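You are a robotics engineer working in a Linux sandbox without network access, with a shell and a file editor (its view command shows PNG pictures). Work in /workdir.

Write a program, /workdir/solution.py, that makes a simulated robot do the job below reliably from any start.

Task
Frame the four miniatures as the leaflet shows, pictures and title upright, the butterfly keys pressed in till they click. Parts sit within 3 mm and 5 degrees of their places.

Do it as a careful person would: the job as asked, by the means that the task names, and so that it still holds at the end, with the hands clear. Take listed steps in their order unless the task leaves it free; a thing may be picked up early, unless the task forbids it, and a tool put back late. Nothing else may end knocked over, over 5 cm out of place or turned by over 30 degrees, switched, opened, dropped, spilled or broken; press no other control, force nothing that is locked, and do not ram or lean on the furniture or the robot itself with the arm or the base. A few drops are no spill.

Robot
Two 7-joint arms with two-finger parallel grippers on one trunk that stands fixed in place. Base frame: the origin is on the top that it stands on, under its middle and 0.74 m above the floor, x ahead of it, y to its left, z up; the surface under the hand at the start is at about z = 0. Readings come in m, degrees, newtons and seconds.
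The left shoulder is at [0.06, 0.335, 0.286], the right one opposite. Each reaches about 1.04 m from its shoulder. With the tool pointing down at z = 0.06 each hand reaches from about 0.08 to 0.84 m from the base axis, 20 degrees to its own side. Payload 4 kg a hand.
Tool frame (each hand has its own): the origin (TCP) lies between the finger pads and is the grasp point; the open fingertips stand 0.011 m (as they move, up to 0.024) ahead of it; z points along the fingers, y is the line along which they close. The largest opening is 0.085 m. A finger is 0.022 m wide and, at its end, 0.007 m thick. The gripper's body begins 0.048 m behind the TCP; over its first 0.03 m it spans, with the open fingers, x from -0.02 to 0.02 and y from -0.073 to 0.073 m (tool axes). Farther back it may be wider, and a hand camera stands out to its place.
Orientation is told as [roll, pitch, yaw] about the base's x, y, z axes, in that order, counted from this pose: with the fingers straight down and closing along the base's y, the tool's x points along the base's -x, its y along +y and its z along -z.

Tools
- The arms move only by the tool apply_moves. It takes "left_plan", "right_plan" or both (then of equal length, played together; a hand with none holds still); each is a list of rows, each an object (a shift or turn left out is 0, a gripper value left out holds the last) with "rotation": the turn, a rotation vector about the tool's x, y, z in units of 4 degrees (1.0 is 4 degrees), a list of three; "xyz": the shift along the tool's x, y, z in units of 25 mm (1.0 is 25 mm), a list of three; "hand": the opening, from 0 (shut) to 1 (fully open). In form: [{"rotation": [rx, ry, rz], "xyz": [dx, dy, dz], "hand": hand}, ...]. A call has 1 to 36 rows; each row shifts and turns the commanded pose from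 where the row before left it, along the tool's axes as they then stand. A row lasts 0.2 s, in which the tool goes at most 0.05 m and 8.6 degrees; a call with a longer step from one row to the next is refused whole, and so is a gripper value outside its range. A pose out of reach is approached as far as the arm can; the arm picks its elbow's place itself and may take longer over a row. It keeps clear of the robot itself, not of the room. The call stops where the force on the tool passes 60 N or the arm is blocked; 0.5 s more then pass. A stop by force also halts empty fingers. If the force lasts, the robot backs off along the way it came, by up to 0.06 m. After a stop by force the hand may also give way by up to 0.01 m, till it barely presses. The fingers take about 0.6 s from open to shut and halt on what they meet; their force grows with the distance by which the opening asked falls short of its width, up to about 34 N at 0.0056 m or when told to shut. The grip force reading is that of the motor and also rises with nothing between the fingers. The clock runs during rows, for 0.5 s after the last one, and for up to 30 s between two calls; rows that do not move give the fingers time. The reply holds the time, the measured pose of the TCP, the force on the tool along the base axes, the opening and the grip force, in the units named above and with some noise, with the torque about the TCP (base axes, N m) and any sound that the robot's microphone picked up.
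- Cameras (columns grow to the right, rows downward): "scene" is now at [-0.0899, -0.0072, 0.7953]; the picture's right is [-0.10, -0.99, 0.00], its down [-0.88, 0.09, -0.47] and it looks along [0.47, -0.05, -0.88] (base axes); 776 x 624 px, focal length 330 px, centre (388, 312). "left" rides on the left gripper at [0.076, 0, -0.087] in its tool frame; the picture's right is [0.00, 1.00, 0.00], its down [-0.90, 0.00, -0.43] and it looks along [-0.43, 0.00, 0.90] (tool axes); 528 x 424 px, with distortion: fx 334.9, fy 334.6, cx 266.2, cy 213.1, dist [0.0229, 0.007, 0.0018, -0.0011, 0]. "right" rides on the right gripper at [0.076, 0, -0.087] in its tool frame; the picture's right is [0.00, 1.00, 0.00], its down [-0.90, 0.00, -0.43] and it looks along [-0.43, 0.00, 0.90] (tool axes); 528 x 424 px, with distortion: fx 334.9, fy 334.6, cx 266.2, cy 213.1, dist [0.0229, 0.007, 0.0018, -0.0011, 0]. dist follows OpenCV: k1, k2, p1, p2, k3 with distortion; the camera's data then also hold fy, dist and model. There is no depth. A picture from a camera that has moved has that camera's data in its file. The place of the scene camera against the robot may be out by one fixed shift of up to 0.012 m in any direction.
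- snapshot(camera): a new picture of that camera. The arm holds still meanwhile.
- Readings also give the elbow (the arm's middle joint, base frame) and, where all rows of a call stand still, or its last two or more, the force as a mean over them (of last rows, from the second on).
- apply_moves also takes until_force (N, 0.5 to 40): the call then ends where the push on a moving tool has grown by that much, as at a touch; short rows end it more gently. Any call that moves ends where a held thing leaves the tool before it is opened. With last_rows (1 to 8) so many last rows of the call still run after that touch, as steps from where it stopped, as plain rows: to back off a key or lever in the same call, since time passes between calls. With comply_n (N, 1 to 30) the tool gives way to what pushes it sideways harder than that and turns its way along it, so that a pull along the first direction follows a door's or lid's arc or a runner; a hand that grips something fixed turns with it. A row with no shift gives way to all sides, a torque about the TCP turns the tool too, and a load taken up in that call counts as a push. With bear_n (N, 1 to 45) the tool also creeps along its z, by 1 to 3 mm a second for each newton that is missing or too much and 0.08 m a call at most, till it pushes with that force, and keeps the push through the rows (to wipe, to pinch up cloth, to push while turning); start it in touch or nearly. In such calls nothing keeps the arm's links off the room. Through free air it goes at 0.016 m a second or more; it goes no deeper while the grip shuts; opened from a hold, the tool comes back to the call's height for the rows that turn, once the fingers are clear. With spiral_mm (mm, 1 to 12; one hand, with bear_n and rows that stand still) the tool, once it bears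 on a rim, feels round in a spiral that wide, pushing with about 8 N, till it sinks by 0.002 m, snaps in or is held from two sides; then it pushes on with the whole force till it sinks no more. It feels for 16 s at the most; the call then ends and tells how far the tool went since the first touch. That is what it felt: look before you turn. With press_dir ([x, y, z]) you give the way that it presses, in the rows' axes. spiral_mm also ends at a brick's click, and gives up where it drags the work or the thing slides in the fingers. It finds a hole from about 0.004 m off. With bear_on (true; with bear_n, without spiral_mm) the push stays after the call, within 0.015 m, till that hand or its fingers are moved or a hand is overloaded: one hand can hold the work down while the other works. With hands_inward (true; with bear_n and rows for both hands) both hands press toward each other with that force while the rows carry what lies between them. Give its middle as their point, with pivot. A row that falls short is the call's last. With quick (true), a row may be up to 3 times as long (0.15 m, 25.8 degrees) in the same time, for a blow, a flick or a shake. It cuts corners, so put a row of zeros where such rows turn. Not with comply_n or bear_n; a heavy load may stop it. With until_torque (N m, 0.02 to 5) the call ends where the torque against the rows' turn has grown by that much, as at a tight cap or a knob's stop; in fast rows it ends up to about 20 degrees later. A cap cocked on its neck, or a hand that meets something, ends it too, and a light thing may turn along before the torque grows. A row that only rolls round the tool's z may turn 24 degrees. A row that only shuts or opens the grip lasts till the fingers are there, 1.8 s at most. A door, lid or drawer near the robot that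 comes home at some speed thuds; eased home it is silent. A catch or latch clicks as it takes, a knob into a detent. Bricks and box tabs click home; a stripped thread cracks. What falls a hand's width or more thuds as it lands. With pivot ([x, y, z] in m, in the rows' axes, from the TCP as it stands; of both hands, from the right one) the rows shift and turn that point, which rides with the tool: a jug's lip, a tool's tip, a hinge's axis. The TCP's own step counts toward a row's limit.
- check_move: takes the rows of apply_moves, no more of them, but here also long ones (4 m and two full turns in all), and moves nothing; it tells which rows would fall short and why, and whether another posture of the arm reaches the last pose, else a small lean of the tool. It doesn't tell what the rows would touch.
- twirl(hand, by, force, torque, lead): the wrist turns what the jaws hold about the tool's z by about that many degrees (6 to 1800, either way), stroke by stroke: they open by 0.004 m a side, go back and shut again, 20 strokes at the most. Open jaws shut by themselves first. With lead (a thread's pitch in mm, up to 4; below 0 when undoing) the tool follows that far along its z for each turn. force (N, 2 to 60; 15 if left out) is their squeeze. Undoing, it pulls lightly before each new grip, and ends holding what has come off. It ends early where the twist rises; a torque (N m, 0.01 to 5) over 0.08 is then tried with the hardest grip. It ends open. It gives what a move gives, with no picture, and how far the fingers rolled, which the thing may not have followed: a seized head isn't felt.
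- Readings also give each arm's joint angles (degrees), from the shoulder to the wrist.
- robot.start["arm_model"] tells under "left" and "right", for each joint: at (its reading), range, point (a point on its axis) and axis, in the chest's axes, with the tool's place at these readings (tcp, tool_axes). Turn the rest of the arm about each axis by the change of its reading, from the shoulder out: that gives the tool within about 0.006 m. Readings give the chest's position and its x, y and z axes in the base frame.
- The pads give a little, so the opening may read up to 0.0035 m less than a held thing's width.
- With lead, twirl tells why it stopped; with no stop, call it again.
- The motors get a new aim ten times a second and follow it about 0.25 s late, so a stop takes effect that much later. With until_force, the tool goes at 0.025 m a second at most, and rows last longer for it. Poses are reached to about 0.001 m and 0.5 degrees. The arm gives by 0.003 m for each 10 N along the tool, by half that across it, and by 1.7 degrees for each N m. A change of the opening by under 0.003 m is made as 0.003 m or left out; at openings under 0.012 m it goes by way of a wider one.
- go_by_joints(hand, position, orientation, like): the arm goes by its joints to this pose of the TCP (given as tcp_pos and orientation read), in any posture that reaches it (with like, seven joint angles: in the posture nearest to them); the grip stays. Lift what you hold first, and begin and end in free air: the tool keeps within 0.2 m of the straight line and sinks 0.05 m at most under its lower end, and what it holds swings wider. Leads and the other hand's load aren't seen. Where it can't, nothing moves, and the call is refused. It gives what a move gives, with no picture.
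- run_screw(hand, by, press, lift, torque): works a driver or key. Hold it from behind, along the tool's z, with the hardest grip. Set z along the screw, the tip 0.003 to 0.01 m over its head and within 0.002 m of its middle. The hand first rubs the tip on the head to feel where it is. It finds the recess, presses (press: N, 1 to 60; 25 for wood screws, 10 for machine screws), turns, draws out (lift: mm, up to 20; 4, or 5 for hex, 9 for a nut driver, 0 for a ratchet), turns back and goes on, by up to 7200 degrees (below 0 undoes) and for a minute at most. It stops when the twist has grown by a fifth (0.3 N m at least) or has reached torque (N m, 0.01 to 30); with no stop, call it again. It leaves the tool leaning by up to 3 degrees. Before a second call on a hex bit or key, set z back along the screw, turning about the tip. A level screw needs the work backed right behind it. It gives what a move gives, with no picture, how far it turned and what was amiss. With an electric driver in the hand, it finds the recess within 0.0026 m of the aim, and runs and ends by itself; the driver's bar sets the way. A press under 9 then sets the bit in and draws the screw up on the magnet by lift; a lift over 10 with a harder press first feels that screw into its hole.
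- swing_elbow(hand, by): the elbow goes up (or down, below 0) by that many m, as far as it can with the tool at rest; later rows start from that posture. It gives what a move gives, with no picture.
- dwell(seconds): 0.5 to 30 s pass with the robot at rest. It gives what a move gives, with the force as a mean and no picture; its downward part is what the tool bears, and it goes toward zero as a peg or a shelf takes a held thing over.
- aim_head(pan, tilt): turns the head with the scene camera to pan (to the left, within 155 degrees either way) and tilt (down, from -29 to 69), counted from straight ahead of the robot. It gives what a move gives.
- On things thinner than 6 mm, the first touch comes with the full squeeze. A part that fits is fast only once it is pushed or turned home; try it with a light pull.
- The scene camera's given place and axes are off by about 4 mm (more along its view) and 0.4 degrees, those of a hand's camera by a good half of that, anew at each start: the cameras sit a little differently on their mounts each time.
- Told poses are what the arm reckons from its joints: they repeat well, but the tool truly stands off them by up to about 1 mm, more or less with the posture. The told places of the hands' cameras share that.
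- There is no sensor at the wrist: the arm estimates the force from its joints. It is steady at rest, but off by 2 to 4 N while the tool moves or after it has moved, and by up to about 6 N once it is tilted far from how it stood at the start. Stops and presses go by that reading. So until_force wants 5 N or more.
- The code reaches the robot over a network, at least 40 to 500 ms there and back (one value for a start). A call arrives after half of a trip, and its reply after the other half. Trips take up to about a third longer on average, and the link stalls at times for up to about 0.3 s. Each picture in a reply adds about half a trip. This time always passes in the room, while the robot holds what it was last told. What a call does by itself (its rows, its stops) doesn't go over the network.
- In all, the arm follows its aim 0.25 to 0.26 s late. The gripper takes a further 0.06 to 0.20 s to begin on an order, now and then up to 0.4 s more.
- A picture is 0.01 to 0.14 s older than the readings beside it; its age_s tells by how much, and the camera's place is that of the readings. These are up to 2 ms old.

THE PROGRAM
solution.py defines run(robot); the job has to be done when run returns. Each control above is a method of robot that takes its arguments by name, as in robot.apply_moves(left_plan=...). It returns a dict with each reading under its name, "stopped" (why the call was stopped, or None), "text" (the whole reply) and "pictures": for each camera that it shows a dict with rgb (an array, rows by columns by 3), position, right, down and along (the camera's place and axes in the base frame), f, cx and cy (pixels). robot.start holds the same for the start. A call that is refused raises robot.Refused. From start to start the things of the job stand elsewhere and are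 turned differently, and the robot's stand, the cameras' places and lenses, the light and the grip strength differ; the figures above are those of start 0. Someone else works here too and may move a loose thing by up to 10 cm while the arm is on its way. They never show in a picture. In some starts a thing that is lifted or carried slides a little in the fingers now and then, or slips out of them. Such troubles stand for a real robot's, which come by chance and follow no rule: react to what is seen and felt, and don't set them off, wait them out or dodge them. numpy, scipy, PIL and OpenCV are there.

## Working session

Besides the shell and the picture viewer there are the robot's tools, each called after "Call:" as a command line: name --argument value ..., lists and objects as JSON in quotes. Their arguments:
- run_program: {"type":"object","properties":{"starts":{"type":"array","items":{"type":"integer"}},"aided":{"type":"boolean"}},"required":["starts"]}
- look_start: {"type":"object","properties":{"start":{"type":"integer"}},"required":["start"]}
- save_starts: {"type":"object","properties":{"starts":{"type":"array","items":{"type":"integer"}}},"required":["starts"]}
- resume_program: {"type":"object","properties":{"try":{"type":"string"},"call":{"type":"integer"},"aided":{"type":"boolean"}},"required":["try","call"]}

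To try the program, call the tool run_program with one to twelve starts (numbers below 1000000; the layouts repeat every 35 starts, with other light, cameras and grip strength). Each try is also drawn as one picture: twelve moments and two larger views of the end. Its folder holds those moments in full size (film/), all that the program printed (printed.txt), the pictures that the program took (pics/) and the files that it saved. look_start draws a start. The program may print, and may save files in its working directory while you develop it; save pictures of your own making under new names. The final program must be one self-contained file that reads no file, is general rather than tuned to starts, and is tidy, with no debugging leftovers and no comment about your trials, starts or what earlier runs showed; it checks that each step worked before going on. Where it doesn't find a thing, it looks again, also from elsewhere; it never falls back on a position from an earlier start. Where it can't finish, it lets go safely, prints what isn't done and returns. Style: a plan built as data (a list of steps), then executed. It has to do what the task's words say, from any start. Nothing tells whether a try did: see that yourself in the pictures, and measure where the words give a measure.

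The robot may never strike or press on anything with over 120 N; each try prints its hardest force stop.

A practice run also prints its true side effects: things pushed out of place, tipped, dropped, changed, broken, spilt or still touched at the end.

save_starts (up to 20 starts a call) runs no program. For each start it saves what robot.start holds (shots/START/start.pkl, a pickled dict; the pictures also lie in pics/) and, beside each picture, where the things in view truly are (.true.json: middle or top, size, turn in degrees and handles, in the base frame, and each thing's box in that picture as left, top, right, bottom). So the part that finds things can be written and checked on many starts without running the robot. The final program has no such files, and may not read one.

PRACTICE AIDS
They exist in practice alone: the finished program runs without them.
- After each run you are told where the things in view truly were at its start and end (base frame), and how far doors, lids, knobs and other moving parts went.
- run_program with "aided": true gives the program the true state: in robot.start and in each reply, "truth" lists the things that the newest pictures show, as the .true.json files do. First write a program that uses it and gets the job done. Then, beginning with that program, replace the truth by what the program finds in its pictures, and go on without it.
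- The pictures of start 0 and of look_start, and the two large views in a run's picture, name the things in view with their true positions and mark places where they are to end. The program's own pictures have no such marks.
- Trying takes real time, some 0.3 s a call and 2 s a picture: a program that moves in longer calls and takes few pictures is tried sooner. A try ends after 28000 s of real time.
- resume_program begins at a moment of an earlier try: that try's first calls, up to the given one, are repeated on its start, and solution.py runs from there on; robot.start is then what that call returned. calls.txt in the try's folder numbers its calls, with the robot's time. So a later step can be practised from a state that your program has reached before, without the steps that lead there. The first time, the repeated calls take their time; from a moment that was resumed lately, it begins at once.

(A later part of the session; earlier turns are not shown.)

```bash
cd /workdir && cat parts/e_kinds.py parts/f_motion.py parts/g_telling.py
```

```text
# ---------------------------------------------------------------- parts and how to hold them

@dataclass(frozen=True, eq=False)
class Kind:
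    name: str
    shape: Prism
    colour: str
    spins: dict             # turns of the hand about the part in which it can be gripped, with their costs
    tips: tuple             # heights of the fingertips above the part's underside, best first
    offsets: tuple          # places along the part at which it can be gripped, best first
    max_tilt: float
    period: int             # the turn after which its outline repeats
    look: tuple             # shift and turn of the tool, in its own axes, from the grip to the look
    hover: tuple            # from the seat to where it is measured: backward, inward, up
    entry: float            # height above the seat at which it first meets the frame
    stop: float = 0.0       # height above the seat at which it is let go
    turns: tuple = (0,)     # turns in which it may sit
    tumbled: bool = False   # it has to be rolled over before it can be fitted
    roll: float = 70.0      # set down rolled this far, it tips onto its next face


MINIATURES = {colour: Kind(f'{colour} miniature', MINIATURE, colour, {0: 0, 90: 0, 180: 0, 270: 0}, (5, 7.5), (0, 9, -9), 20,
                           90, (0, 0, -95), (0, 0, 55), 3) for colour in ('green', 'yellow', 'red', 'blue')}
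MOULDINGS = Kind('moulding', MOULDING, 'dark wood', {0: 0, 180: 0}, (8, 13), (10, 25, 45, -15), 40,
                 360, (15, 0, -130), (15, 50, 48), 10)
KEYS = Kind('butterfly key', KEY, 'pale wood', {90: 0, 270: 0, 0: 14, 180: 14}, (6, 7.5), (0,), 20,
            180, (0, 0, -80), (25, 0, 30), 9.5, stop=4, turns=(0, 180))
TITLE = Kind('title plate', PLATE, 'brass', {0: 0, 180: 0, 90: 18, 270: 18}, (2.5,), (0, 14, -14), 20,
             180, (0, 0, -80), (35, 30, 28), 9)
TUMBLED_KEYS = [replace(KEYS, shape=shape, tips=(2.5, 7.5, 10.5), max_tilt=40, turns=(0,), tumbled=True)
                for shape in (KEY_UPSIDE_DOWN, KEY_ON_SIDE, KEY_ON_END)]
TUMBLED_TITLES = [replace(TITLE, shape=shape, spins={90: 0, 270: 0}, tips=tips, max_tilt=40, tumbled=True)
                  for shape, tips in ((PLATE, (1.5,)), (PLATE_ON_SIDE, (2.5, 7)))]
TUMBLED_MOULDINGS = [replace(MOULDINGS, shape=shape, tips=(17,), offsets=(0,), max_tilt=20, period=180, look=(0, 95, -135, 35),
                             tumbled=True, roll=48) for shape in (MOULDING_ON_SHORT_SIDE, MOULDING_ON_LONG_SIDE)]
WAYS_TO_LIE = {kind.name: [kind] + ways for kind, ways in
               ((KEYS, TUMBLED_KEYS), (TITLE, TUMBLED_TITLES), (MOULDINGS, TUMBLED_MOULDINGS))}
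# How each kind is sought from high above: the steps in place and turn, and the least score.
SURVEY = ([(MOULDINGS, 3, 4, 0.68)] + [(kind, 3, 10, 0.82) for kind in MINIATURES.values()]
          + [(TITLE, 2, 8, 0.7), (KEYS, 2, 30, 0.9)])
TILT_COST = {0: 0, 10: 2, 20: 4, -10: 5, 30: 6, -20: 9, 40: 10}


@dataclass(eq=False)
class Part:
    """What is believed about a loose part."""
    kind: Kind
    pose: np.ndarray
    pinned: bool = None     # None until a moulding has been seen from near
    lost: bool = False      # it may lie somewhere near this pose, in any way
    sure: bool = False      # the face on which it lies has been seen from very near

    @property
    def askew(self):
        return self.pose[2, 3] > 1 or lean_of(self.pose) > 1


@dataclass
class Grasp:
    tool: np.ndarray        # the tool's pose in the part's frame
    width: float            # of the part between the fingers
    opening: float          # of the fingers as they come down
    cost: float
    hand: str = None
    turn: int = 0           # of the part in its seat
    joints: np.ndarray = None       # at the look before the grip
    stopover: np.ndarray = None     # where the part is laid down, if it cannot go straight to its seat


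def rolled(kind, T):
    """A part that lies at T, rolled about its length so that it stands on an edge."""
    middle = pose(z=kind.shape.height / 2)
    R = T @ middle @ pose(roll=kind.roll) @ inv(middle)
    return raised(R, -carry(R, kind.shape.corners)[:, 2].min())


def grip_pose(width, spin, tilt, offset, tip):
    """The tool's pose in a part's frame, with the lowest corner of the fingers at height `tip`."""
    height = tip + 11 * abs(math.sin(math.radians(tilt)))
    return pose(yaw=spin) @ pose(-offset, 0, height, pitch=tilt) @ DOWN @ pose(z=-fingertip(width))


def hand_overlap(T, width, opening, obstacles):
    """How deep the hand at pose T reaches into the bench or the (prism, pose) obstacles."""
    tip, outer = fingertip(width), opening / 2
    points = carry(T, np.vstack([box((-11, 0, 11), (-outer - 7, -width / 2 - 1, width / 2 + 1, outer + 7), [tip]),
                                 box((-8, 8), (-outer - 13, outer + 13), [tip - 4]),
                                 box((-11, 11), (-outer - 7, outer + 7), (tip - 12, tip - 24)),
                                 box((-15, 15), (-outer - 22, outer + 22), [tip - 36]),
                                 box((-20, 20), (-50, 0, 50), [-48]), box([95], (-20, 20), [-80])]))
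    worst = max(0.0, 1 - points[:, 2].min())
    for prism, place in obstacles:
        if math.dist(place[:2, 3], T[:2, 3]) < prism.radius + 130:
            local = carry(inv(place), points)
            local = local[local[:, 2] < prism.height + 1]
            worst = np.minimum(prism.depth(local) + 1.5, prism.height + 1 - local[:, 2]).max(initial=worst)
    return worst


def load_balls(kind, tool):
    """Balls in the tool's frame round a held part."""
    radius = kind.shape.height / 2
    ends = max(0, kind.shape.half[0] - radius)
    return moved_balls(inv(tool), balls_between((-ends, 0, radius), (ends, 0, radius), radius))


def hover_pose(kind, seat, tool):
    """Where the tool holds a part so that the camera sees both the part and its seat."""
    backward, inward, up = kind.hover
    T = seat @ tool
    ahead = T[:3, 0] * (1, 1, 0)
    return pose(*(-backward * ahead / np.linalg.norm(ahead) + inward * seat[:3, 1] + (0, 0, up))) @ T


def grips(part, obstacles, failed):
    """The ways to grip a part, cheapest first."""
    kind, options = part.kind, []
    for spin, tilt, (rank, offset) in itertools.product(kind.spins, TILT_COST, enumerate(kind.offsets)):
        length, width = 2 * np.roll(kind.shape.half, spin // 90)
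        if abs(tilt) <= kind.max_tilt and abs(offset) < length / 2:
            variants = []
            for (place, tip), (narrow, gap) in itertools.product(enumerate(kind.tips), enumerate((13, 7))):
                tool, opening = grip_pose(width, spin, tilt, offset, tip), min(width + gap, FULL_OPENING)
                overlap = hand_overlap(part.pose @ tool, width, opening, obstacles)
                repeats = sum(np.less(apart(part.pose @ tool, T), (6, 8)).all() for T in failed)
                variants.append(Grasp(tool, width, opening, kind.spins[spin] + TILT_COST[tilt] + 2 * rank + 1.5 * place
                                      + narrow + 8 * repeats + (12 + 3 * overlap) * (overlap > 0)))
            options.append(min(variants, key=lambda grasp: grasp.cost))
    return sorted(options, key=lambda grasp: grasp.cost)


def choose_grasp(room, part, options, seat, joints_now, busy):
    """The cheapest of these grips with which one hand can take the part and put it at `seat`, or None."""
    kind, best = part.kind, None
    for grasp, hand in itertools.product(options, HANDS):
        cost = grasp.cost + 2 * (hand != busy)
        tilt, roll = np.degrees(np.arcsin((seat @ grasp.tool)[2, :2]))
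        if best and cost >= best.cost or not -31 < tilt < 51 or abs(roll) > 5 and kind not in TUMBLED_MOULDINGS:
            continue
        grip, balls = part.pose @ grasp.tool, hand_balls(grasp.opening)
        pick, at_pick = room.posture(hand, [grip @ pose(*kind.look), grip], balls)
        for turn in kind.turns if at_pick is not None else ():
            goal = seat @ pose(yaw=turn)
            place, at_place = room.posture(hand, [hover_pose(kind, goal, grasp.tool), goal @ grasp.tool], balls)
            if at_place is not None:
                total = cost + pick + place + (abs(at_pick - joints_now[hand]).max() + abs(at_place - at_pick).max()) / 100
                if not best or total < best.cost:
                    best = replace(grasp, cost=total, hand=hand, turn=turn, joints=at_pick)
    return best


# ---------------------------------------------------------------- moving

class Trouble(Exception):
    """A step went wrong; it may be tried again."""


def tool_in(reading, hand):
    return pose(*(1000 * np.array(reading[f'{hand}_tcp_pos'])), *reading[f'{hand}_orientation']) @ DOWN


class Arms:
    """The robot's controls in mm and poses.  One hand works while the other is parked."""

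    def __init__(self, robot):
        self.robot, self.reading = robot, robot.start
        self.camera = {hand: inv(tool_in(robot.start, hand)) @ told_pose(robot.start['pictures'][hand]) for hand in HANDS}
        self.room = None
        self.hand = None    # the one at work
        self.aim = None     # its commanded pose, from which rows count
        self.load = None    # (kind, the tool's pose in the part's frame) of what it holds
        self.width = None   # of what it holds
        self.fallen = []    # where the part that last slipped out of the fingers may be
        self.heard = ''

    @property
    def tool(self):
        return tool_in(self.reading, self.hand)

    @property
    def opening(self):
        return 1000 * self.reading[f'{self.hand}_grip_width']

    @property
    def joints(self):
        return {hand: np.array(self.reading[f'{hand}_joint angles']) for hand in HANDS}

    @property
    def balls(self):
        return np.vstack([hand_balls(self.opening)] + ([load_balls(*self.load)] if self.load else []))

    def look(self):
        view = View(self.robot.snapshot(camera=self.hand)['pictures'][self.hand], self.tool @ self.camera[self.hand])
        for corners in finger_solids(self.opening):
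            view.hide(carry(self.tool, corners))
        view.hide(carry(self.room.leaflet, LEAFLET))
        return view

    def note(self, reply):
        """Takes in a reply; tells whether the call was stopped."""
        before, self.reading = self.tool, reply
        if reply['stopped']:
            self.aim = self.tool
        self.heard += str(reply.get('heard', ''))
        if self.load and (self.opening < self.width - 4 or 'left the tool' in str(reply['stopped'])):
            kind, self.load, self.aim = self.load[0], None, self.tool
            way = math.dist(before[:2, 3], self.tool[:2, 3]) + 1
            self.fallen = [Part(kind, between(self.tool, before, min(back / way, 1)), lost=True)
                           for back in np.arange(50, way + 100, 120)]
            raise Trouble(f'the {kind.name} slipped out of the fingers')
        return bool(reply['stopped'])

    def play(self, rows, **options):
        return self.note(self.robot.apply_moves(**{f'{self.hand}_plan': rows}, **options))

    def move(self, *poses, stride=30.0, opening=None, again=True, **options):
        """Goes straight through these poses; tells whether it was stopped on the way."""
        rows, path = [], [self.aim]
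        for goal in poses:
            distance, angle = apart(path[-1], goal)
            for left in range(max(1, math.ceil(distance / stride), math.ceil(angle / 6)), 0, -1):
                now, then = path[-1], between(path[-1], goal, 1 / left)
                rows.append({'xyz': ((inv(now) @ then)[:3, 3] / 25).tolist(),
                             'rotation': (turn_between(now, then) / 4).tolist()})
                path.append(then)
        if opening is not None:
            rows[0]['hand'] = min(1.0, opening / FULL_OPENING)
        for first in range(0, len(rows), 36):
            stopped = self.play(rows[first:first + 36], **options)
            fell_short = 'out of reach' in self.reading['text']
            if stopped:
                if 'as much as was asked' in self.reading['stopped'] and not fell_short:
                    self.aim = nearest_on(path[first:first + 37], self.tool[:3, 3])
                return True
            if fell_short:
                self.aim = self.tool
                if again:
                    return self.move(poses[-1], stride=stride / 2, again=False, **options)
                if apart(self.tool, poses[-1])[0] > 2:
                    raise Trouble('the arm cannot get there')
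                return False
        self.aim = path[-1]
        return False

    def feel(self, *poses, force=8.0):
        """Goes slowly through these poses; tells whether it met something."""
        return self.move(*poses, stride=3.0, until_force=force)

    def bear(self, force, **options):
        """Presses straight down with this force."""
        self.play([{'xyz': [0, 0, 0]}] * 3, bear_n=force, press_dir=(-self.tool[2, :3]).tolist(), **options)
        self.aim = self.tool

    def set_fingers(self, opening):
        self.play([{'hand': float(np.clip(opening / FULL_OPENING, 0, 1))}, {'xyz': [0, 0, 0]}])

    def rise(self, height=SAFE_HEIGHT + 6):
        """Lifts the hand straight up till it and its load are this far above the bench."""
        missing = height - (moved_balls(self.tool, self.balls) @ (0, 0, 1, -1)).min()
        if missing > 3:
            self.move(raised(self.aim, min(missing, 12)), raised(self.aim, missing), stride=15)

    def travel(self, goal, joints=None):
        """Takes the working hand through free air to a pose."""
        if joints is None:
            joints = self.room.posture(self.hand, [goal], self.balls)[1]
        if joints is None:
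            raise Trouble('a pose is out of reach')
        self.rise()
        for lift in (0, 30, 120, 240):
            stops = self.room.route(self.hand, (self.tool, self.joints[self.hand]), (goal, joints), self.balls, lift)
            try:
                for T, like in stops or ():
                    orientation = Rotation.from_matrix((T @ DOWN)[:3, :3]).as_euler('xyz', degrees=True)
                    if self.note(self.robot.go_by_joints(hand=self.hand, position=(T[:3, 3] / 1000).tolist(),
                                                         orientation=orientation.tolist(), like=like.tolist())):
                        raise Trouble('the arm was stopped on its way')
                    self.aim = T
            except self.robot.Refused:
                continue
            if stops:
                return
        raise Trouble('there is no free way for the arm')

    def easiest(self, options, balls):
        """Of several (hand, poses, cost), the hand, poses and first joint angles that take the least effort."""
        best = (math.inf, None)
        for hand, poses, cost in options:
            cost += 3 * (hand != self.hand)
            effort, joints = self.room.posture(hand, poses, balls) if cost < best[0] else (0, None)
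            if joints is not None:
                cost += effort + abs(joints - self.joints[hand]).max() / 60
                best = min(best, (cost, (hand, poses, joints)), key=lambda choice: choice[0])
        if best[1] is None:
            raise Trouble('neither hand can get there')
        return best[1]

    def survey_from(self, point, height):
        """Two pictures of a point's surroundings, taken side by side by the hand that gets there best."""
        aims = [(tilt, pose(*point, yaw=yaw) @ pose(pitch=tilt) @ pose(z=height) @ DOWN)
                for tilt in (10, 25, -10, 40) for yaw in range(0, 360, 45)]
        hand, (first, second), joints = self.easiest([(hand, [T @ pose(y=-25), T @ pose(y=25)], abs(tilt - 10) / 8)
                                                      for tilt, T in aims for hand in HANDS], hand_balls(FULL_OPENING))
        self.use(hand)
        self.open_wide()
        self.travel(first, joints)
        views = [self.look()]
        self.move(second)
        return views + [self.look()]

    def open_wide(self):
        if self.opening < FULL_OPENING - 5:
            self.rise()
            self.set_fingers(FULL_OPENING)

    def park(self):
        if self.hand:
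            self.travel(*parked(self.hand))
        self.hand = None

    def use(self, hand):
        if hand != self.hand:
            self.park()
            self.hand = hand
            self.aim = self.tool


# ---------------------------------------------------------------- making things out

def blankness(view, T, start, end):
    """How bright a stretch of the plate's line of lettering is against the brass beside it."""
    along = np.arange(start, end, 0.4)
    line, beside = (view.brightness(T, along, across, PLATE.height).mean() for across in (np.arange(-2, 2.1, 0.5), (-6, -5, 5, 6)))
    return line / (beside + 1)


def upright(view, kind, T):
    """The pose turned so that its y points to the top of the picture, the title or a moulding on its side."""
    def sky(T):
        across, band = np.arange(-24, 25, 2.0), np.arange(12, 25, 2.0)
        return view.brightness(T, across, band, MINIATURE.height).mean() - view.brightness(T, across, -band, MINIATURE.height).mean()

    def word_gap(T):
        return blankness(view, T, -7.6, -6)

    def recesses(T):
        side = np.sign(carry(inv(T), view.pose[:3, 3])[1])
        holes, ends = (np.percentile(view.brightness(T @ pose(y=11 * side, roll=90), np.r_[xs, -xs], zs, 0), 15)
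                       for xs, zs in ((np.arange(47, 54), np.arange(13, 20)), (np.arange(86, 96), np.arange(7, 26))))
        return side * (holes - ends)

    if kind.shape is MINIATURE:
        return max((T @ pose(yaw=turn) for turn in (0, 90, 180, 270)), key=sky)
    if kind in TUMBLED_MOULDINGS:
        return max((T, T @ pose(yaw=180)), key=recesses)
    return max((T, T @ pose(yaw=180)), key=word_gap) if kind is TITLE else T


def has_pins(view, T):
    """Whether something stands out from a moulding at both places of the pins."""
    def contrast(place):
        pin, beside = (view.sample(view.tones, view.project(carry(T @ place, points))) for points in
                       (box((-1.5, 0, 1.5), (-1.5, 0, 1.5), (24, 27, 30)), box((-16, -12, 12, 16), (-2, 0, 2), [MOULDING.height])))
        return np.percentile(np.linalg.norm(pin - np.median(beside, axis=0), axis=1), 80)

    return bool(min(contrast(place) for _, place in PINS) > 0.2)


def likely_poses(view, kind, centre, half, floor, least):
    step, turn = max(1.0, kind.shape.radius / 50), min(10, round(300 / kind.shape.radius))
    found = sweep(view, kind.shape, kind.colour, centre, (half, half), step, range(0, kind.period, turn), floor, 3)
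    return [T for score, T in found if score > least]


def right_face(view, kind, sighting):
    """Whether a flat plate shows its holes, and its lettering or its bare back as this kind does."""
    return (kind.shape is not PLATE or sighting.seen < 0.75
            or (blankness(view, sighting.pose, -26, 26) > 0.94) == kind.tumbled
            and refine([view], HOLES, sighting.pose, (0.5, 0.5, 0.05, 0.02, 0.02, 0.5), ()).support > 0.3)


def genuine(view, kind, sighting, least=None):
    """Whether a sighting has the edges, the colour, all the sides and the face of this kind of part."""
    return (sighting.support > (least or (0.68 if kind.name == KEYS.name else 0.56))
            and sighting.seen > 0.75 * kind.tumbled
            and colour_share(view, kind.shape, kind.colour, sighting.pose) > 0.35
            and weakest_side(view, kind.shape, sighting.pose) > 0.22
            and right_face(view, kind, sighting))


def distinct(found):
    """The (kind, sighting) pairs, likeliest first, without those that overlap a likelier one."""
    def likelihood(pair):
        kind, sighting = pair
        return (sighting.support + 0.1 * (lean_of(sighting.pose) < 0.5) - 0.04 * kind.tumbled
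                - 0.08 * (kind.shape in (KEY_ON_END, PLATE_ON_SIDE)))

    kept = []
    for kind, sighting in sorted(found, key=likelihood, reverse=True):
        face = carry(sighting.pose, kind.shape.face[::5])
        if all((better.shape.depth(carry(inv(seen.pose), face)) > -2).mean() < 0.15 for better, seen in kept):
            kept.append((kind, sighting))
    return kept


def ground_under(prism, T, obstacles, margin=0.0):
    """The heights of points on a prism's underside, and of the obstacles that reach `margin` beneath them."""
    points = carry(T, np.vstack([prism.feet[::2], prism.face[::12] * (1, 1, 0)]))
    ground = np.zeros(len(points))
    for obstacle, P in obstacles:
        if math.dist(P[:2, 3], T[:2, 3]) < prism.radius + obstacle.radius:
            over = obstacle.depth(carry(inv(P), points)) > margin
            ground[over] = np.maximum(ground[over], P[2, 3] + obstacle.height)
    return points[:, 2], ground


def resting(views, prism, guess, obstacles):
    """The fit of a part that lies on some of the obstacles, or None."""
    fit = refine(views, prism, refine(views[:1], prism, guess, ASKEW).pose, ASKEW)
    underside, ground = ground_under(prism, fit.pose, obstacles)
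    if fit.seen < 0.8 or not ground.any() or abs((underside - ground).min()) > 11 or underside.min() < -4:
        return None
    if np.ptp(ground) == 0 and ground[0] > BOARD.height + 5:
        return refine(views, prism, pose(*fit.pose[:2, 3], ground[0], yaw=yaw_of(fit.pose)), rings=(3,))
    return fit


def spot(views, kinds, centre, half, frame, supports=()):
    """The parts of these kinds, as (kind, sighting), that lie round `centre` beside the frame or on a support."""
    found = []
    for kind, floor in itertools.product(kinds, (0, 12, 26, 37) if supports else (0,)):
        for T in likely_poses(views[0], kind, centre, half, floor, 0.45):
            if floor == 0 and not ground_under(kind.shape, T, frame, 6)[1].any():
                rings = (2, 7, 13) if kind.shape is MOULDING_ON_LONG_SIDE else (2,)
                found.append((kind, refine(views[:1], kind.shape, T, rings=rings), None))
            if ground_under(kind.shape, T, supports, -3)[1].max() > max(0, floor - 5):
                found.append((kind, resting(views, kind.shape, T, supports), 0.78 if kind.tumbled else None))
    return distinct((kind, sighting) for kind, sighting, least in found if sighting and genuine(views[0], kind, sighting, least))


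def solve_camera(views, tools, rough):
    """A hand camera's true pose on its tool and the board's pose, from pictures of the pegs."""
    centres, pixels = np.array([carry(T, (0, 0, 5)) for T in PEGS]), []
    for view in views:
        guess = sweep(view, BOARD, 'black', rough[:2, 3], (40, 40), 2, yaw_of(rough) + np.arange(-4, 5, 2), count=1)[0][1]
        pegs = refine([view], Group((PEG, T) for T in PEGS), raised(guess, BOARD.height), (6, 6, 8, 1, 1, 3), (4, 8), (0, -6, 6))
        if pegs.support < 0.6:
            raise Trouble('the pegs are not to be seen')
        pixels.append(view.project(carry(pegs.pose, centres)))

    def misses(x):
        board = rough @ pose(x[6], x[7], yaw=x[8])
        return np.concatenate([(view.pixels(carry(inv(view.pose @ pose(*x[:6])) @ board, centres)) - at)[view.shows(at)].ravel() / 0.25
                               for view, at in zip(views, pixels)] + [x / (4, 4, 5, 0.4, 0.4, 0.4, 30, 30, 5)])

    x = least_squares(misses, np.zeros(9)).x
    return inv(tools[0]) @ views[0].pose @ pose(*x[:6]), rough @ pose(x[6], x[7], yaw=x[8])


def held_pose(view, kind, expected, tool):
    """A held part's pose.  The jaws fix it across; between them it may have slid down or swung."""
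    jaws = pose(yaw=90 * round(yaw_of(inv(expected) @ tool @ DOWN) / 90))
    shape, guess = Group([(IN_HAND[kind.shape], inv(jaws))]), expected @ jaws
    across, twist = (0.1, 0.03) if kind is KEYS else (2, 1.0)
    starts = [(pose(x), (2, 0.1, 0.1)) for x in (0, -2, 2, -4, 4)] + [(pose(z=z), (0.03, 2, 0.03)) for z in (0, -2, -3.5, -5)]
    if kind is not KEYS:
        starts += [(pose(x, 0, z, pitch=pitch), (6, 5, 10)) for x in (0, -4, 4) for z in (0, -4) for pitch in (0, -5, 5)]

    def likelihood(sighting):
        along, _, down = carry(inv(guess), sighting.pose[:3, 3])
        return sighting.support - 0.04 * max(0, abs(along) - 1) - 0.015 * abs(down) - 0.03 * lean_of(inv(guess) @ sighting.pose)

    best = max((refine([view], shape, guess @ start, (along, across, down, 0.1, swing, twist), (1.5,))
                for start, (along, down, swing) in starts), key=likelihood)
    return replace(best, pose=best.pose @ inv(jaws))
```

```bash
cd /workdir && sed -n 1,290p parts/h_job.py
```

```text
# ---------------------------------------------------------------- the job

@dataclass(eq=False)
class Place:
    """One part's place in the finished frame."""
    name: str
    kind: Kind
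    seat: np.ndarray    # in the board's frame
    pinned: bool = False


class Job:
    def __init__(self, robot):
        self.robot, self.arms = robot, Arms(robot)
        self.board = {}             # its pose as each hand's camera measures it
        self.scene_shift = pose()   # corrects the scene camera's told place
        self.loose = []             # the parts that lie about
        self.filled = []            # the places that have their part
        self.failed = []            # tool poses at which a grip went wrong
        self.clue = None            # where a part was last expected in vain
        self.upset = set()          # names of the kinds of which one may have tumbled
        self.roll_axis = (1, 0, 0)  # a tumbled key or plate is always rolled the same way round

    # ---- the bench

    def scene_view(self):
        picture = self.robot.snapshot(camera='scene')['pictures']['scene']
        return View(picture, self.scene_shift @ told_pose(picture))

    @staticmethod
    def find_leaflet(view, board):
        return sweep(view, LEAFLET_FOOT, 'paper', board[:2, 3] + (240, 0), (90, 150), 3, range(-110, -69, 2), count=1)[0][1]

    def find_frame(self):
        """Finds the frame and the leaflet roughly, and parks the arms."""
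        arms, view = self.arms, self.scene_view()
        score, board = sweep(view, BOARD, 'black', (350, 0), (150, 400), 4, range(-135, -45, 5), count=1)[0]
        board = raised(refine([view], BOARD, board, rings=()).pose, BOARD.height)
        leaflet = self.find_leaflet(view, board)
        for hand in HANDS:
            arms.room = Room(board, leaflet, arms.joints)
            arms.use(hand)
            arms.park()
        arms.room = Room(board, leaflet)
        if score < 1.0:
            raise Trouble('the frame back does not show well')

    def calibrate(self, hand):
        """Finds how the hand's camera really sits, and the board's pose, from two opposite views of the pegs."""
        arms, rough = self.arms, self.arms.room.board
        arms.use(hand)
        pairs = [[rough @ pose(yaw=yaw + turn) @ pose(-25, 0, 175, pitch=tilt) @ DOWN for turn in (0, 180)]
                 for tilt in (0, 10) for yaw in (0, 90, 180, 270)]

        def effort(pair):
            (first, a), (second, b) = (arms.room.posture(hand, [T], arms.balls) for T in pair)
            if a is None or b is None:
                return math.inf
            return (first + second + (abs(a - arms.joints[hand]).max() + abs(a - b).max()) / 100
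                    + 20 * sum(np.allclose(T, F) for T in pair for F in self.failed))

        views, tools = [], []
        for T in min(pairs, key=effort):
            self.failed.append(T)
            arms.travel(T)
            views.append(arms.look())
            tools.append(arms.tool)
        arms.camera[hand], self.board[hand] = solve_camera(views, tools, rough)
        self.failed.clear()
        if len(self.board) == 1:
            self.scene_shift = pose(*(self.board[hand][:2, 3] - rough[:2, 3]))
            arms.room = Room(self.board[hand], self.scene_shift @ arms.room.leaflet)

    def overviews(self):
        """Yields pictures of the bench: the scene camera's, then the parked hands' of what the arms hide from it."""
        self.arms.park()
        view, board = self.scene_view(), self.arms.room.board
        self.arms.room = Room(board, self.find_leaflet(view, board))
        yield view
        for hand in sorted(HANDS, key=lambda hand: -SIDE[hand] * board[1, 3]):
            self.arms.use(hand)
            self.arms.open_wide()
            self.arms.travel(*parked(hand))
            yield self.arms.look()

    def like(self, kind):
        return [part for part in self.loose if part.kind.name == kind.name]

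    def missing(self, kind):
        return max(0, sum(place.kind is kind and place not in self.filled for place in PLACES) - len(self.like(kind)))

    def list_parts(self, view):
        """Adds the missing parts that show in an overview to the list of loose parts."""
        room = self.arms.room
        view.hide(carry(raised(room.board, -BOARD.height), JIG_BASE.corners), 1)
        view.hide(carry(room.leaflet, LEAFLET), 1)
        for part in self.loose:
            view.hide(carry(part.pose, part.kind.shape.corners), 1)
        for kind, step, turn, least in SURVEY:
            for score, T in sweep(view, kind.shape, kind.colour, (370, room.board[1, 3]), (340, 500), step,
                                  range(0, kind.period, turn), count=self.missing(kind)) if self.missing(kind) else ():
                if score > least:
                    self.loose.append(Part(kind, refine([view], kind.shape, T, (4, 4, 0.05, 0.02, 0.02, 15), ()).pose))
                    view.hide(carry(T, kind.shape.corners), 1)

    def survey(self):
        for view in self.overviews():
            self.list_parts(view)
            if not any(self.missing(place.kind) for place in PLACES):
                return

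    def ways_to_lie(self, kind):
        return WAYS_TO_LIE.get(kind.name, [kind]) if kind.name in self.upset else [kind]

    def remember(self, view, kind, sighting):
        """Puts a part that a hand's camera has seen on the list, in place of older notes of it."""
        part = Part(kind, sighting.pose)
        for old in self.like(kind):
            distance = math.dist(old.pose[:2, 3], part.pose[:2, 3])
            if distance < 20:
                self.loose.remove(old)
                part.pinned = old.pinned
            if distance < 3 and old.sure:
                part.kind, part.sure = old.kind, True
        if sighting.seen > 0.75:
            part.pose, part.pinned = upright(view, kind, part.pose), has_pins(view, part.pose) if kind is MOULDINGS else None
        if part.kind in TUMBLED_KEYS + TUMBLED_TITLES and part.pose[:3, 0] @ self.roll_axis < 0:
            part.pose = part.pose @ pose(yaw=180)
        self.loose.append(part)
        return part

    def inspect(self, sought):
        """Renews the list of loose parts from a hand's picture; returns those like `sought` that show well."""
        view, centre = self.arms.look(), sought.pose[:2, 3].copy()
        for part in self.loose:
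            if part is not sought and not part.askew and math.dist(part.pose[:2, 3], centre) < part.kind.shape.radius + 80:
                sighting = refine([view], part.kind.shape, part.pose, rings=(3,))
                if sighting.support > 0.6 and sighting.seen > 0.4:
                    part.pose = sighting.pose
        found = spot([view], self.ways_to_lie(sought.kind), centre, 125, self.frame())
        parts = [(self.remember(view, kind, sighting), sighting) for kind, sighting in found]
        self.loose = [part for part in self.loose if part is not sought]
        return [part for part, sighting in parts if sighting.seen > 0.75]

    def scan(self, place, centre):
        """Looks round a point for a place's part, however it lies; tells whether one turned up."""
        kind, known = place.kind, len(self.loose) + len(self.filled)
        self.upset.add(kind.name)
        views = self.arms.survey_from((*centre, 10), 110 + kind.shape.radius / 2)
        if self.sits(views, place):
            self.filled.append(place)
        seats = [(self.board[self.arms.hand] @ full.seat)[:2, 3] for full in self.filled if full.kind is kind]
        for way, sighting in spot(views, self.ways_to_lie(kind), centre, 100, self.frame(), self.obstacles()):
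            if all(math.dist(sighting.pose[:2, 3], seat) > 8 for seat in seats):
                self.remember(views[0], way, sighting)
        return len(self.loose) + len(self.filled) > known

    def trace_lost(self, place):
        """Looks where a part was dropped or disturbed."""
        clues = [part.pose[:2, 3] for part in self.loose if part.lost]
        self.loose = [part for part in self.loose if not part.lost]
        for self.clue in clues:
            if self.scan(place, self.clue):
                return

    def searches(self, place):
        """Looks ever wider for a missing part, and yields after each look."""
        for view in self.overviews():
            self.list_parts(view)
            yield True
        middle = self.arms.room.board[1, 3]
        points = [(x, middle + y) for x in (130, 290, 450, 610) for y in (0, 170, -170, 340, -340, 510, -510)]
        if self.clue is not None:
            points = [self.clue] + sorted(points, key=lambda point: math.dist(point, self.clue))
        for point in points:
            with contextlib.suppress(Trouble):
                self.scan(place, point)
            yield True

    def frame(self):
        """The jig and the frame as it now stands, as (prism, pose)."""
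        board = self.arms.room.board
        return ([(prism, raised(board, -BOARD.height)) for prism in (JIG_BASE, JIG_RIM, BOARD)]
                + [(place.kind.shape, board @ place.seat) for place in self.filled])

    def obstacles(self, but=None):
        return self.frame() + [(part.kind.shape, part.pose) for part in self.loose if part is not but]

    def free_spots(self, kind, near, but=None):
        """Poses in which a part can lie on the bench with room for the fingers, the roomy and near ones first."""
        middle, obstacles, radius = self.arms.room.board[1, 3], self.obstacles(but), kind.shape.radius
        outline = kind.shape.points[::max(1, len(kind.shape.points) // 24)]
        step, turn = (20, 30) if radius > 100 else (40, 90)
        points = sorted(((x, middle + y) for x in range(170, 520, 45) for y in range(-400, 401, step)),
                        key=lambda point: math.dist(point, near))
        tight = []
        for point, yaw in itertools.product(points, range(0, 360, turn)):
            T = pose(*point, yaw=yaw)
            rim = carry(T, outline)
            if rim[:, 0].min() > 150 and rim[:, 0].max() < 530 and abs(rim[:, 1] - middle).max() < 440:
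                room = min((-prism.depth(carry(inv(P), rim)).max() for prism, P in obstacles
                            if math.dist(point, P[:2, 3]) < prism.radius + radius + 40), default=40)
                if room >= 40:
                    yield T
                elif room > 18:
                    tight.append(T)
        yield from tight

    def room_for_hand(self, T, opening, but):
        """Whether a hand that leans low over the bench at pose T is clear of all that lies there."""
        balls = moved_balls(T, hand_balls(opening))
        balls = balls[balls[:, 2] - balls[:, 3] < 42]
        return (abs(balls[:, 1] - self.arms.room.board[1, 3]).max() < 440 and balls[:, 0].max() < 560
                and all((prism.depth(carry(inv(P), balls[:, :3])) < -balls[:, 3]).all() for prism, P in self.obstacles(but)))

    # ---- taking a part

    def grasp_for(self, part, seat, but=None):
        options = grips(part, self.obstacles(but or part), self.failed)
        return choose_grasp(self.arms.room, part, options, seat, self.arms.joints, self.arms.hand)

    def onward(self, part, place, but=None):
        """A grasp that takes a part to its seat or, if it has tumbled, rolls it over; or None."""
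        if not part.kind.tumbled:
            return self.grasp_for(part, self.arms.room.board @ place.seat, but)
        for T in itertools.islice(self.free_spots(part.kind, part.pose[:2, 3], but or part), 40):
            T = rolled(part.kind, T)
            grasp = self.grasp_for(part, T, but)
            if grasp and self.room_for_hand(T @ grasp.tool, grasp.opening, but or part):
                return replace(grasp, stopover=T)
        return None

    def plan_grasp(self, part, place):
        """The grasp that takes the part on; where that is awkward, one that takes it to a stopover first."""
        grasp = None if part.askew else self.onward(part, place)
        if not grasp or grasp.cost > 22:
            for T in itertools.islice(self.free_spots(part.kind, part.pose[:2, 3], part), 0, 120, 3):
                first = self.grasp_for(part, T)
                if first and grasp and first.cost + 8 > grasp.cost:
                    break
                if first and self.onward(Part(part.kind, T @ pose(yaw=first.turn)), place, part):
                    return replace(first, stopover=T @ pose(yaw=first.turn))
        if not grasp:
            self.loose.remove(part)
            raise Trouble(f'the {part.kind.name} is out of reach')
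        return grasp

    def candidates(self, place):
        return [part for part in self.like(place.kind) if part.pinned in (None, place.pinned)]

    def select(self, place):
        """The loose part that suits this place best, with an eye on the places still to fill."""
        parts = self.candidates(place)
        urgent = [part for part in parts if part.askew or part.kind.tumbled or part.pinned]
        if urgent or len(parts) == 1:
            return (urgent or parts)[-1]
        places = [place] + [p for p in PLACES if p is not place and p not in self.filled
                            and (p.kind, p.pinned) == (place.kind, place.pinned)]
        grasps = [[self.onward(part, p) for part in parts] for p in places[:len(parts)]]
        return parts[linear_sum_assignment([[grasp.cost if grasp else 60 for grasp in row] for row in grasps])[1][0]]

    def approach(self, place):
        """Brings a hand over a part for this place and looks at it; returns the part and the grasp.

        Returns None if the part turns out to sit in its place."""
        arms, searches, part, clear = self.arms, self.searches(place), None, []
        self.trace_lost(place)
        for _ in range(30):
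            while place not in self.filled and not self.candidates(place):
                if not next(searches, False):
                    raise Trouble(f'no {place.kind.name} is to be found')
            if place in self.filled:
                return None
            part = part or self.select(place)
            grasp = self.plan_grasp(part, place)
            look = part.pose @ grasp.tool @ pose(*part.kind.look)
            if (part in clear and grasp.hand == arms.hand and np.less(apart(arms.tool, look), (30, 25)).all()
                    and abs(grasp.joints - arms.joints[arms.hand]).max() < 60):
                return part, grasp
            arms.use(grasp.hand)
            arms.open_wide()
            arms.travel(look, grasp.joints)
            if part.askew:
                return part, grasp
            expected, clear = part.pose[:2, 3], self.inspect(part)
            near = [p for p in self.candidates(place) if math.dist(p.pose[:2, 3], expected) < 130]
            part = min(near, key=lambda p: math.dist(p.pose[:2, 3], expected), default=None)
            if not clear:
                self.clue = expected
        raise Trouble(f'no {place.kind.name} could be made out from near')
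```

```bash
cd /workdir && sed -n 290,560p parts/h_job.py
```

```text
        raise Trouble(f'no {place.kind.name} could be made out from near')

    def check_before_grip(self, part):
        """Measures the part once more from just above it."""
        view, sigma = self.arms.look(), (3, 3, 0.3, 1, 1, 3) if part.askew else LYING
        fits = [(way, refine([view], way.shape, part.pose, sigma)) for way in self.ways_to_lie(part.kind)]
        found = distinct((way, sighting) for way, sighting in fits if sighting.support > 0.45 and right_face(view, way, sighting)
                         and np.less(apart(sighting.pose, part.pose), (4, 8)).all())
        if not found:
            part.lost = part.askew
            raise Trouble(f'the {part.kind.name} is no longer where it was')
        kind, part.pose = found[0][0], found[0][1].pose
        if kind is not part.kind and not part.sure:
            part.kind, part.sure = kind, True
            raise Trouble(f'the {kind.name} lies on another face than it seemed')

    def pick(self, part, grasp):
        """Grips the part and lifts it."""
        arms, kind = self.arms, part.kind

        def over(height):
            return part.pose @ pose(z=height) @ grasp.tool

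        self.failed.append(over(0))
        arms.move(over(kind.shape.height + 14), opening=grasp.opening)
        self.check_before_grip(part)
        arms.feel(over(kind.shape.height + 4), over(0))
        part.lost = True
        if math.dist(arms.tool[:3, 3], over(0)[:3, 3]) > 2:
            raise Trouble(f'the fingers met something beside the {kind.name}')
        arms.set_fingers(0)
        if not -3.5 < arms.opening - grasp.width < 2:
            arms.set_fingers(grasp.opening)
            raise Trouble(f'the fingers did not close on the {kind.name}')
        self.failed.pop()
        self.loose.remove(part)
        error = inv(over(0)) @ arms.tool
        arms.load = (kind, grasp.tool @ pose(error[0, 3], 0, error[2, 3], pitch=turn_between(pose(), error)[1]))
        arms.width, arms.heard, self.clue = arms.opening, '', None
        arms.rise()

    def let_go(self, away):
        """Opens the fingers a little and draws them back in this direction."""
        arms = self.arms
        arms.load = None
        arms.set_fingers(arms.width + 5)
        arms.move(*(pose(*np.multiply(away, distance)) @ arms.aim for distance in (12, 35)), stride=12)

    def lay_down(self, spots):
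        """Lays the held part on the bench, in the first of these poses that the hand can reach."""
        arms, (kind, held) = self.arms, self.arms.load
        for T in spots:
            above = raised(T @ held, SAFE_HEIGHT + 6)
            joints = arms.room.posture(arms.hand, [above, T @ held], arms.balls)[1]
            if joints is not None:
                arms.travel(above, joints)
                arms.move(raised(T @ held, 30))
                arms.feel(raised(T @ held, -8), force=6)
                doubtful = abs(arms.tool[2, 3] - (T @ held)[2, 3]) > 5
                self.loose.append(Part(kind, pose(*T[:2, 3], yaw=yaw_of(T)), lost=doubtful))
                self.roll_axis = T[:3, 0]
                return self.let_go(-arms.tool[:3, 2])
        raise Trouble(f'there is no room to lay the {kind.name} down')

    # ---- putting it in

    def landmarks(self, place, mouldings=False):
        """The bare pegs, and if wanted the other mouldings, as shapes with their poses on the board."""
        sides = [p for p in self.filled + [place] * mouldings if p.kind is MOULDINGS]
        return ([(PEG, T) for T in PEGS if all(math.dist(T[:2, 3], side.seat[:2, 3]) > 55 for side in sides)]
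                + [(MOULDING_TOP, side.seat) for side in sides if mouldings and side is not place])

    def target(self, place):
        """What is measured to find a place, as a shape in the frame of its seat."""
        if place.kind is KEYS:
            return RECESS
        pins = [(MOULDING_TOP, BOTTOM.seat)] + [(pin, BOTTOM.seat @ T) for pin, T in PINS]
        return Group((shape, inv(place.seat) @ T) for shape, T in (pins if place.kind is TITLE else self.landmarks(place)))

    def measure(self, place):
        """Measures the held part and its seat in one picture; returns the seat."""
        arms, (kind, held) = self.arms, self.arms.load
        view = arms.look()
        part = held_pose(view, kind, arms.tool @ inv(held), arms.tool)
        if part.support < 0.45 or apart(part.pose, arms.tool @ inv(held))[1] > 12:
            raise Trouble(f'the {kind.name} is not square in the fingers')
        arms.load = (kind, inv(part.pose) @ arms.tool)
        view.hide(carry(part.pose, kind.shape.corners))
        sigma = (3, 3, 0.05, 0.02, 0.02, 0.1) if kind is KEYS else (3, 3, 0.3, 0.1, 0.1, 1)
        seat = refine([view], self.target(place), self.board[arms.hand] @ place.seat, sigma, (2, 4))
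        if seat.support < 0.4:
            raise Trouble(f'the place of the {place.name} cannot be made out')
        return seat.pose

    def insert(self, seat):
        """Lowers the held part into its seat, feeling round if it catches; tells whether it went in."""
        arms, (kind, held) = self.arms, self.arms.load

        def standing():
            return carry(inv(seat) @ arms.tool @ inv(held), (0, 0, 0))[2] - kind.stop

        aside = pose(y=-2.5) if kind is MOULDINGS else pose()
        arms.move(raised(seat @ aside @ held, min(kind.hover[2], kind.entry + 20)))
        arms.feel(raised(seat @ aside @ held, kind.entry + 4), raised(seat @ held, kind.entry + 3),
                  raised(seat @ held, kind.stop or -6))
        if 1.7 < standing() < kind.entry + 3:
            arms.bear(15, spiral_mm=4)
        if kind is TITLE and standing() < 3.5:
            arms.feel(raised(arms.aim, -10), force=15)
        return standing() < (2.4 if kind.shape is MINIATURE else 3.5)

    def sits(self, views, place):
        """Whether the pictures show the place's part within 3 mm and 5 degrees of its seat, the right way up."""
        kind, board = place.kind, self.board[self.arms.hand]
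        marks = refine(views, Group(self.landmarks(place, mouldings=True)), board, (3, 3, 0.3, 0.1, 0.1, 0.7), (2, 4))
        seat = (marks.pose if marks.support > 0.45 else board) @ place.seat
        found = refine(views, kind.shape, raised(seat, 0.5), (3, 3, 0.5, 0.2, 0.2, 3))
        error = inv(seat) @ upright(views[0], kind, found.pose)
        return (found.seen > 0.7 and genuine(views[0], kind, found, 0.55)
                and max(math.hypot(*error[:2, 3]), error[2, 3]) < 3 and apart(error, pose())[1] < 5)

    def take(self, place):
        """Gets a part for the place into a hand so that it can be fitted; returns the grasp, or None if it sits."""
        for _ in range(8):
            plan = self.approach(place)
            if plan is None:
                return None
            part, grasp = plan
            self.pick(part, grasp)
            if grasp.stopover is None:
                return grasp
            self.lay_down([grasp.stopover])
        raise Trouble(f'the {place.kind.name} cannot be gripped so that it reaches its place')

    def fit(self, place):
        """Takes a part to its place in the frame and sees that it sits there."""
        arms, kind, grasp = self.arms, place.kind, self.take(place)
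        if grasp is None:
            return
        turn = pose(yaw=grasp.turn)
        seat = self.board[arms.hand] @ place.seat @ turn
        hover = hover_pose(kind, seat, grasp.tool)
        joints = arms.room.posture(arms.hand, [hover, seat @ grasp.tool], hand_balls(grasp.opening))[1]
        for _ in range(2):
            arms.travel(hover, joints)
            seat = self.measure(place) @ turn
            if self.insert(seat):
                break
        else:
            raise Trouble(f'the {kind.name} does not go in')
        self.loose.append(Part(kind, seat, lost=True))
        self.let_go((0, 0, 1))
        arms.move(seat @ grasp.tool @ pose(*kind.look), opening=FULL_OPENING)
        if not self.sits([arms.look()], place):
            raise Trouble(f'the {kind.name} does not sit in its place')
        self.loose.pop()
        self.filled.append(place)

    def press(self, place):
        """Presses a key in with the shut fingers, harder and harder, till it clicks."""
        arms = self.arms
        if place not in self.filled:
            self.fit(place)
        if 'snap' not in arms.heard:
            tops = {hand: self.board[hand] @ raised(place.seat, KEY.height + fingertip(0)) for hand in HANDS}
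            pushes = [(hand, tops[hand] @ pose(yaw=spin) @ DOWN) for hand in HANDS for spin in (90, 270, 0, 180)]
            hand, (above, T), joints = arms.easiest([(hand, [raised(T, 22), T], 0) for hand, T in pushes], hand_balls(0))
            arms.use(hand)
            arms.set_fingers(0)
            arms.travel(above, joints)
            for force in (22, 38):
                if 'snap' not in arms.heard:
                    arms.feel(raised(T, -32), force=force)
            if 'snap' not in arms.heard:
                arms.bear(45)
            arms.move(above)
        if 'snap' not in arms.heard:
            self.upset.add(KEYS.name)
            self.filled.remove(place)
            self.loose.append(Part(TUMBLED_KEYS[0], raised(self.board[arms.hand] @ place.seat, 1)))
            raise Trouble('the key does not click; it has to come out again')

    def review(self):
        """Looks over the finished frame, and from nearer at each part that does not show well."""
        arms, amiss = self.arms, []
        views = arms.survey_from(arms.room.board[:3, 3] + (0, 0, 15), 190)
        for place in PLACES:
            if not any(self.sits([view], place) for view in views):
                views = arms.survey_from((arms.room.board @ place.seat)[:3, 3], 110 + place.kind.shape.radius / 2) + views[:2]
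                amiss += [place.name] * (not any(self.sits([view], place) for view in views[:2]))
        if amiss:
            raise Trouble('not seen in place: ' + ', '.join(amiss))

    # ---- carrying out the plan

    def free_hand(self):
        """Gets the working hand empty and into free air after something went wrong."""
        arms = self.arms
        self.loose, arms.fallen = self.loose + arms.fallen, []
        if arms.load:
            self.lay_down(self.free_spots(arms.load[0], arms.tool[:2, 3]))
        if arms.hand:
            arms.rise()

    def attempt(self, step):
        """Carries out a step, trying again after trouble; tells whether it got done."""
        for _ in range(step.tries):
            try:
                self.free_hand()
                step.action(self, *step.arguments)
                return True
            except (Trouble, self.robot.Refused) as trouble:
                print(f'{step.title}: {trouble}')
        return False

    def stand_clear(self):
        self.free_hand()
        self.arms.park()


@dataclass(frozen=True)
class Step:
    title: str
    action: object
    arguments: tuple = ()
    tries: int = 3


BOTTOM = Place('pinned moulding', MOULDINGS, pose(0, -96), pinned=True)
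PICTURES = [Place(MINIATURES[colour].name, MINIATURES[colour], pose(x, y))
            for colour, x, y in (('green', -36, 36), ('yellow', 36, 36), ('red', -36, -36), ('blue', 36, -36))]
SIDES = [Place(f'{name} moulding', MOULDINGS, pose(yaw=turn) @ BOTTOM.seat)
         for name, turn in (('right', 90), ('top', 180), ('left', 270))]
CORNERS = [Place(f'{name} key', KEYS, pose(yaw=turn) @ pose(96.2, 96.2, 12.5, yaw=-45))
           for name, turn in (('top right', 0), ('top left', 90), ('bottom left', 180), ('bottom right', 270))]
NAMEPLATE = Place('title plate', TITLE, raised(BOTTOM.seat, MOULDING.height))
PLACES = PICTURES + [BOTTOM] + SIDES + CORNERS + [NAMEPLATE]


def fitting(place):
    return Step(f'fit the {place.name}', Job.fit, (place,), tries=8)


PLAN = [
    Step('find the frame', Job.find_frame),
    *(Step(f'set up the {hand} camera', Job.calibrate, (hand,)) for hand in HANDS),
    Step('find the parts', Job.survey),
    *(fitting(place) for place in PICTURES + [BOTTOM] + SIDES),
    *(step for place in CORNERS for step in (fitting(place), Step(f'press the {place.name}', Job.press, (place,), tries=6))),
    fitting(NAMEPLATE),
    Step('look over the frame', Job.review, tries=2),
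]


def run(robot):
    job, left = Job(robot), list(PLAN)
    try:
        while left and job.attempt(left[0]):
            left.pop(0)
    finally:
        job.attempt(Step('stand clear', Job.stand_clear))
        print('Not done: ' + '; '.join(step.title for step in left) if left else 'The miniatures are framed.')
```

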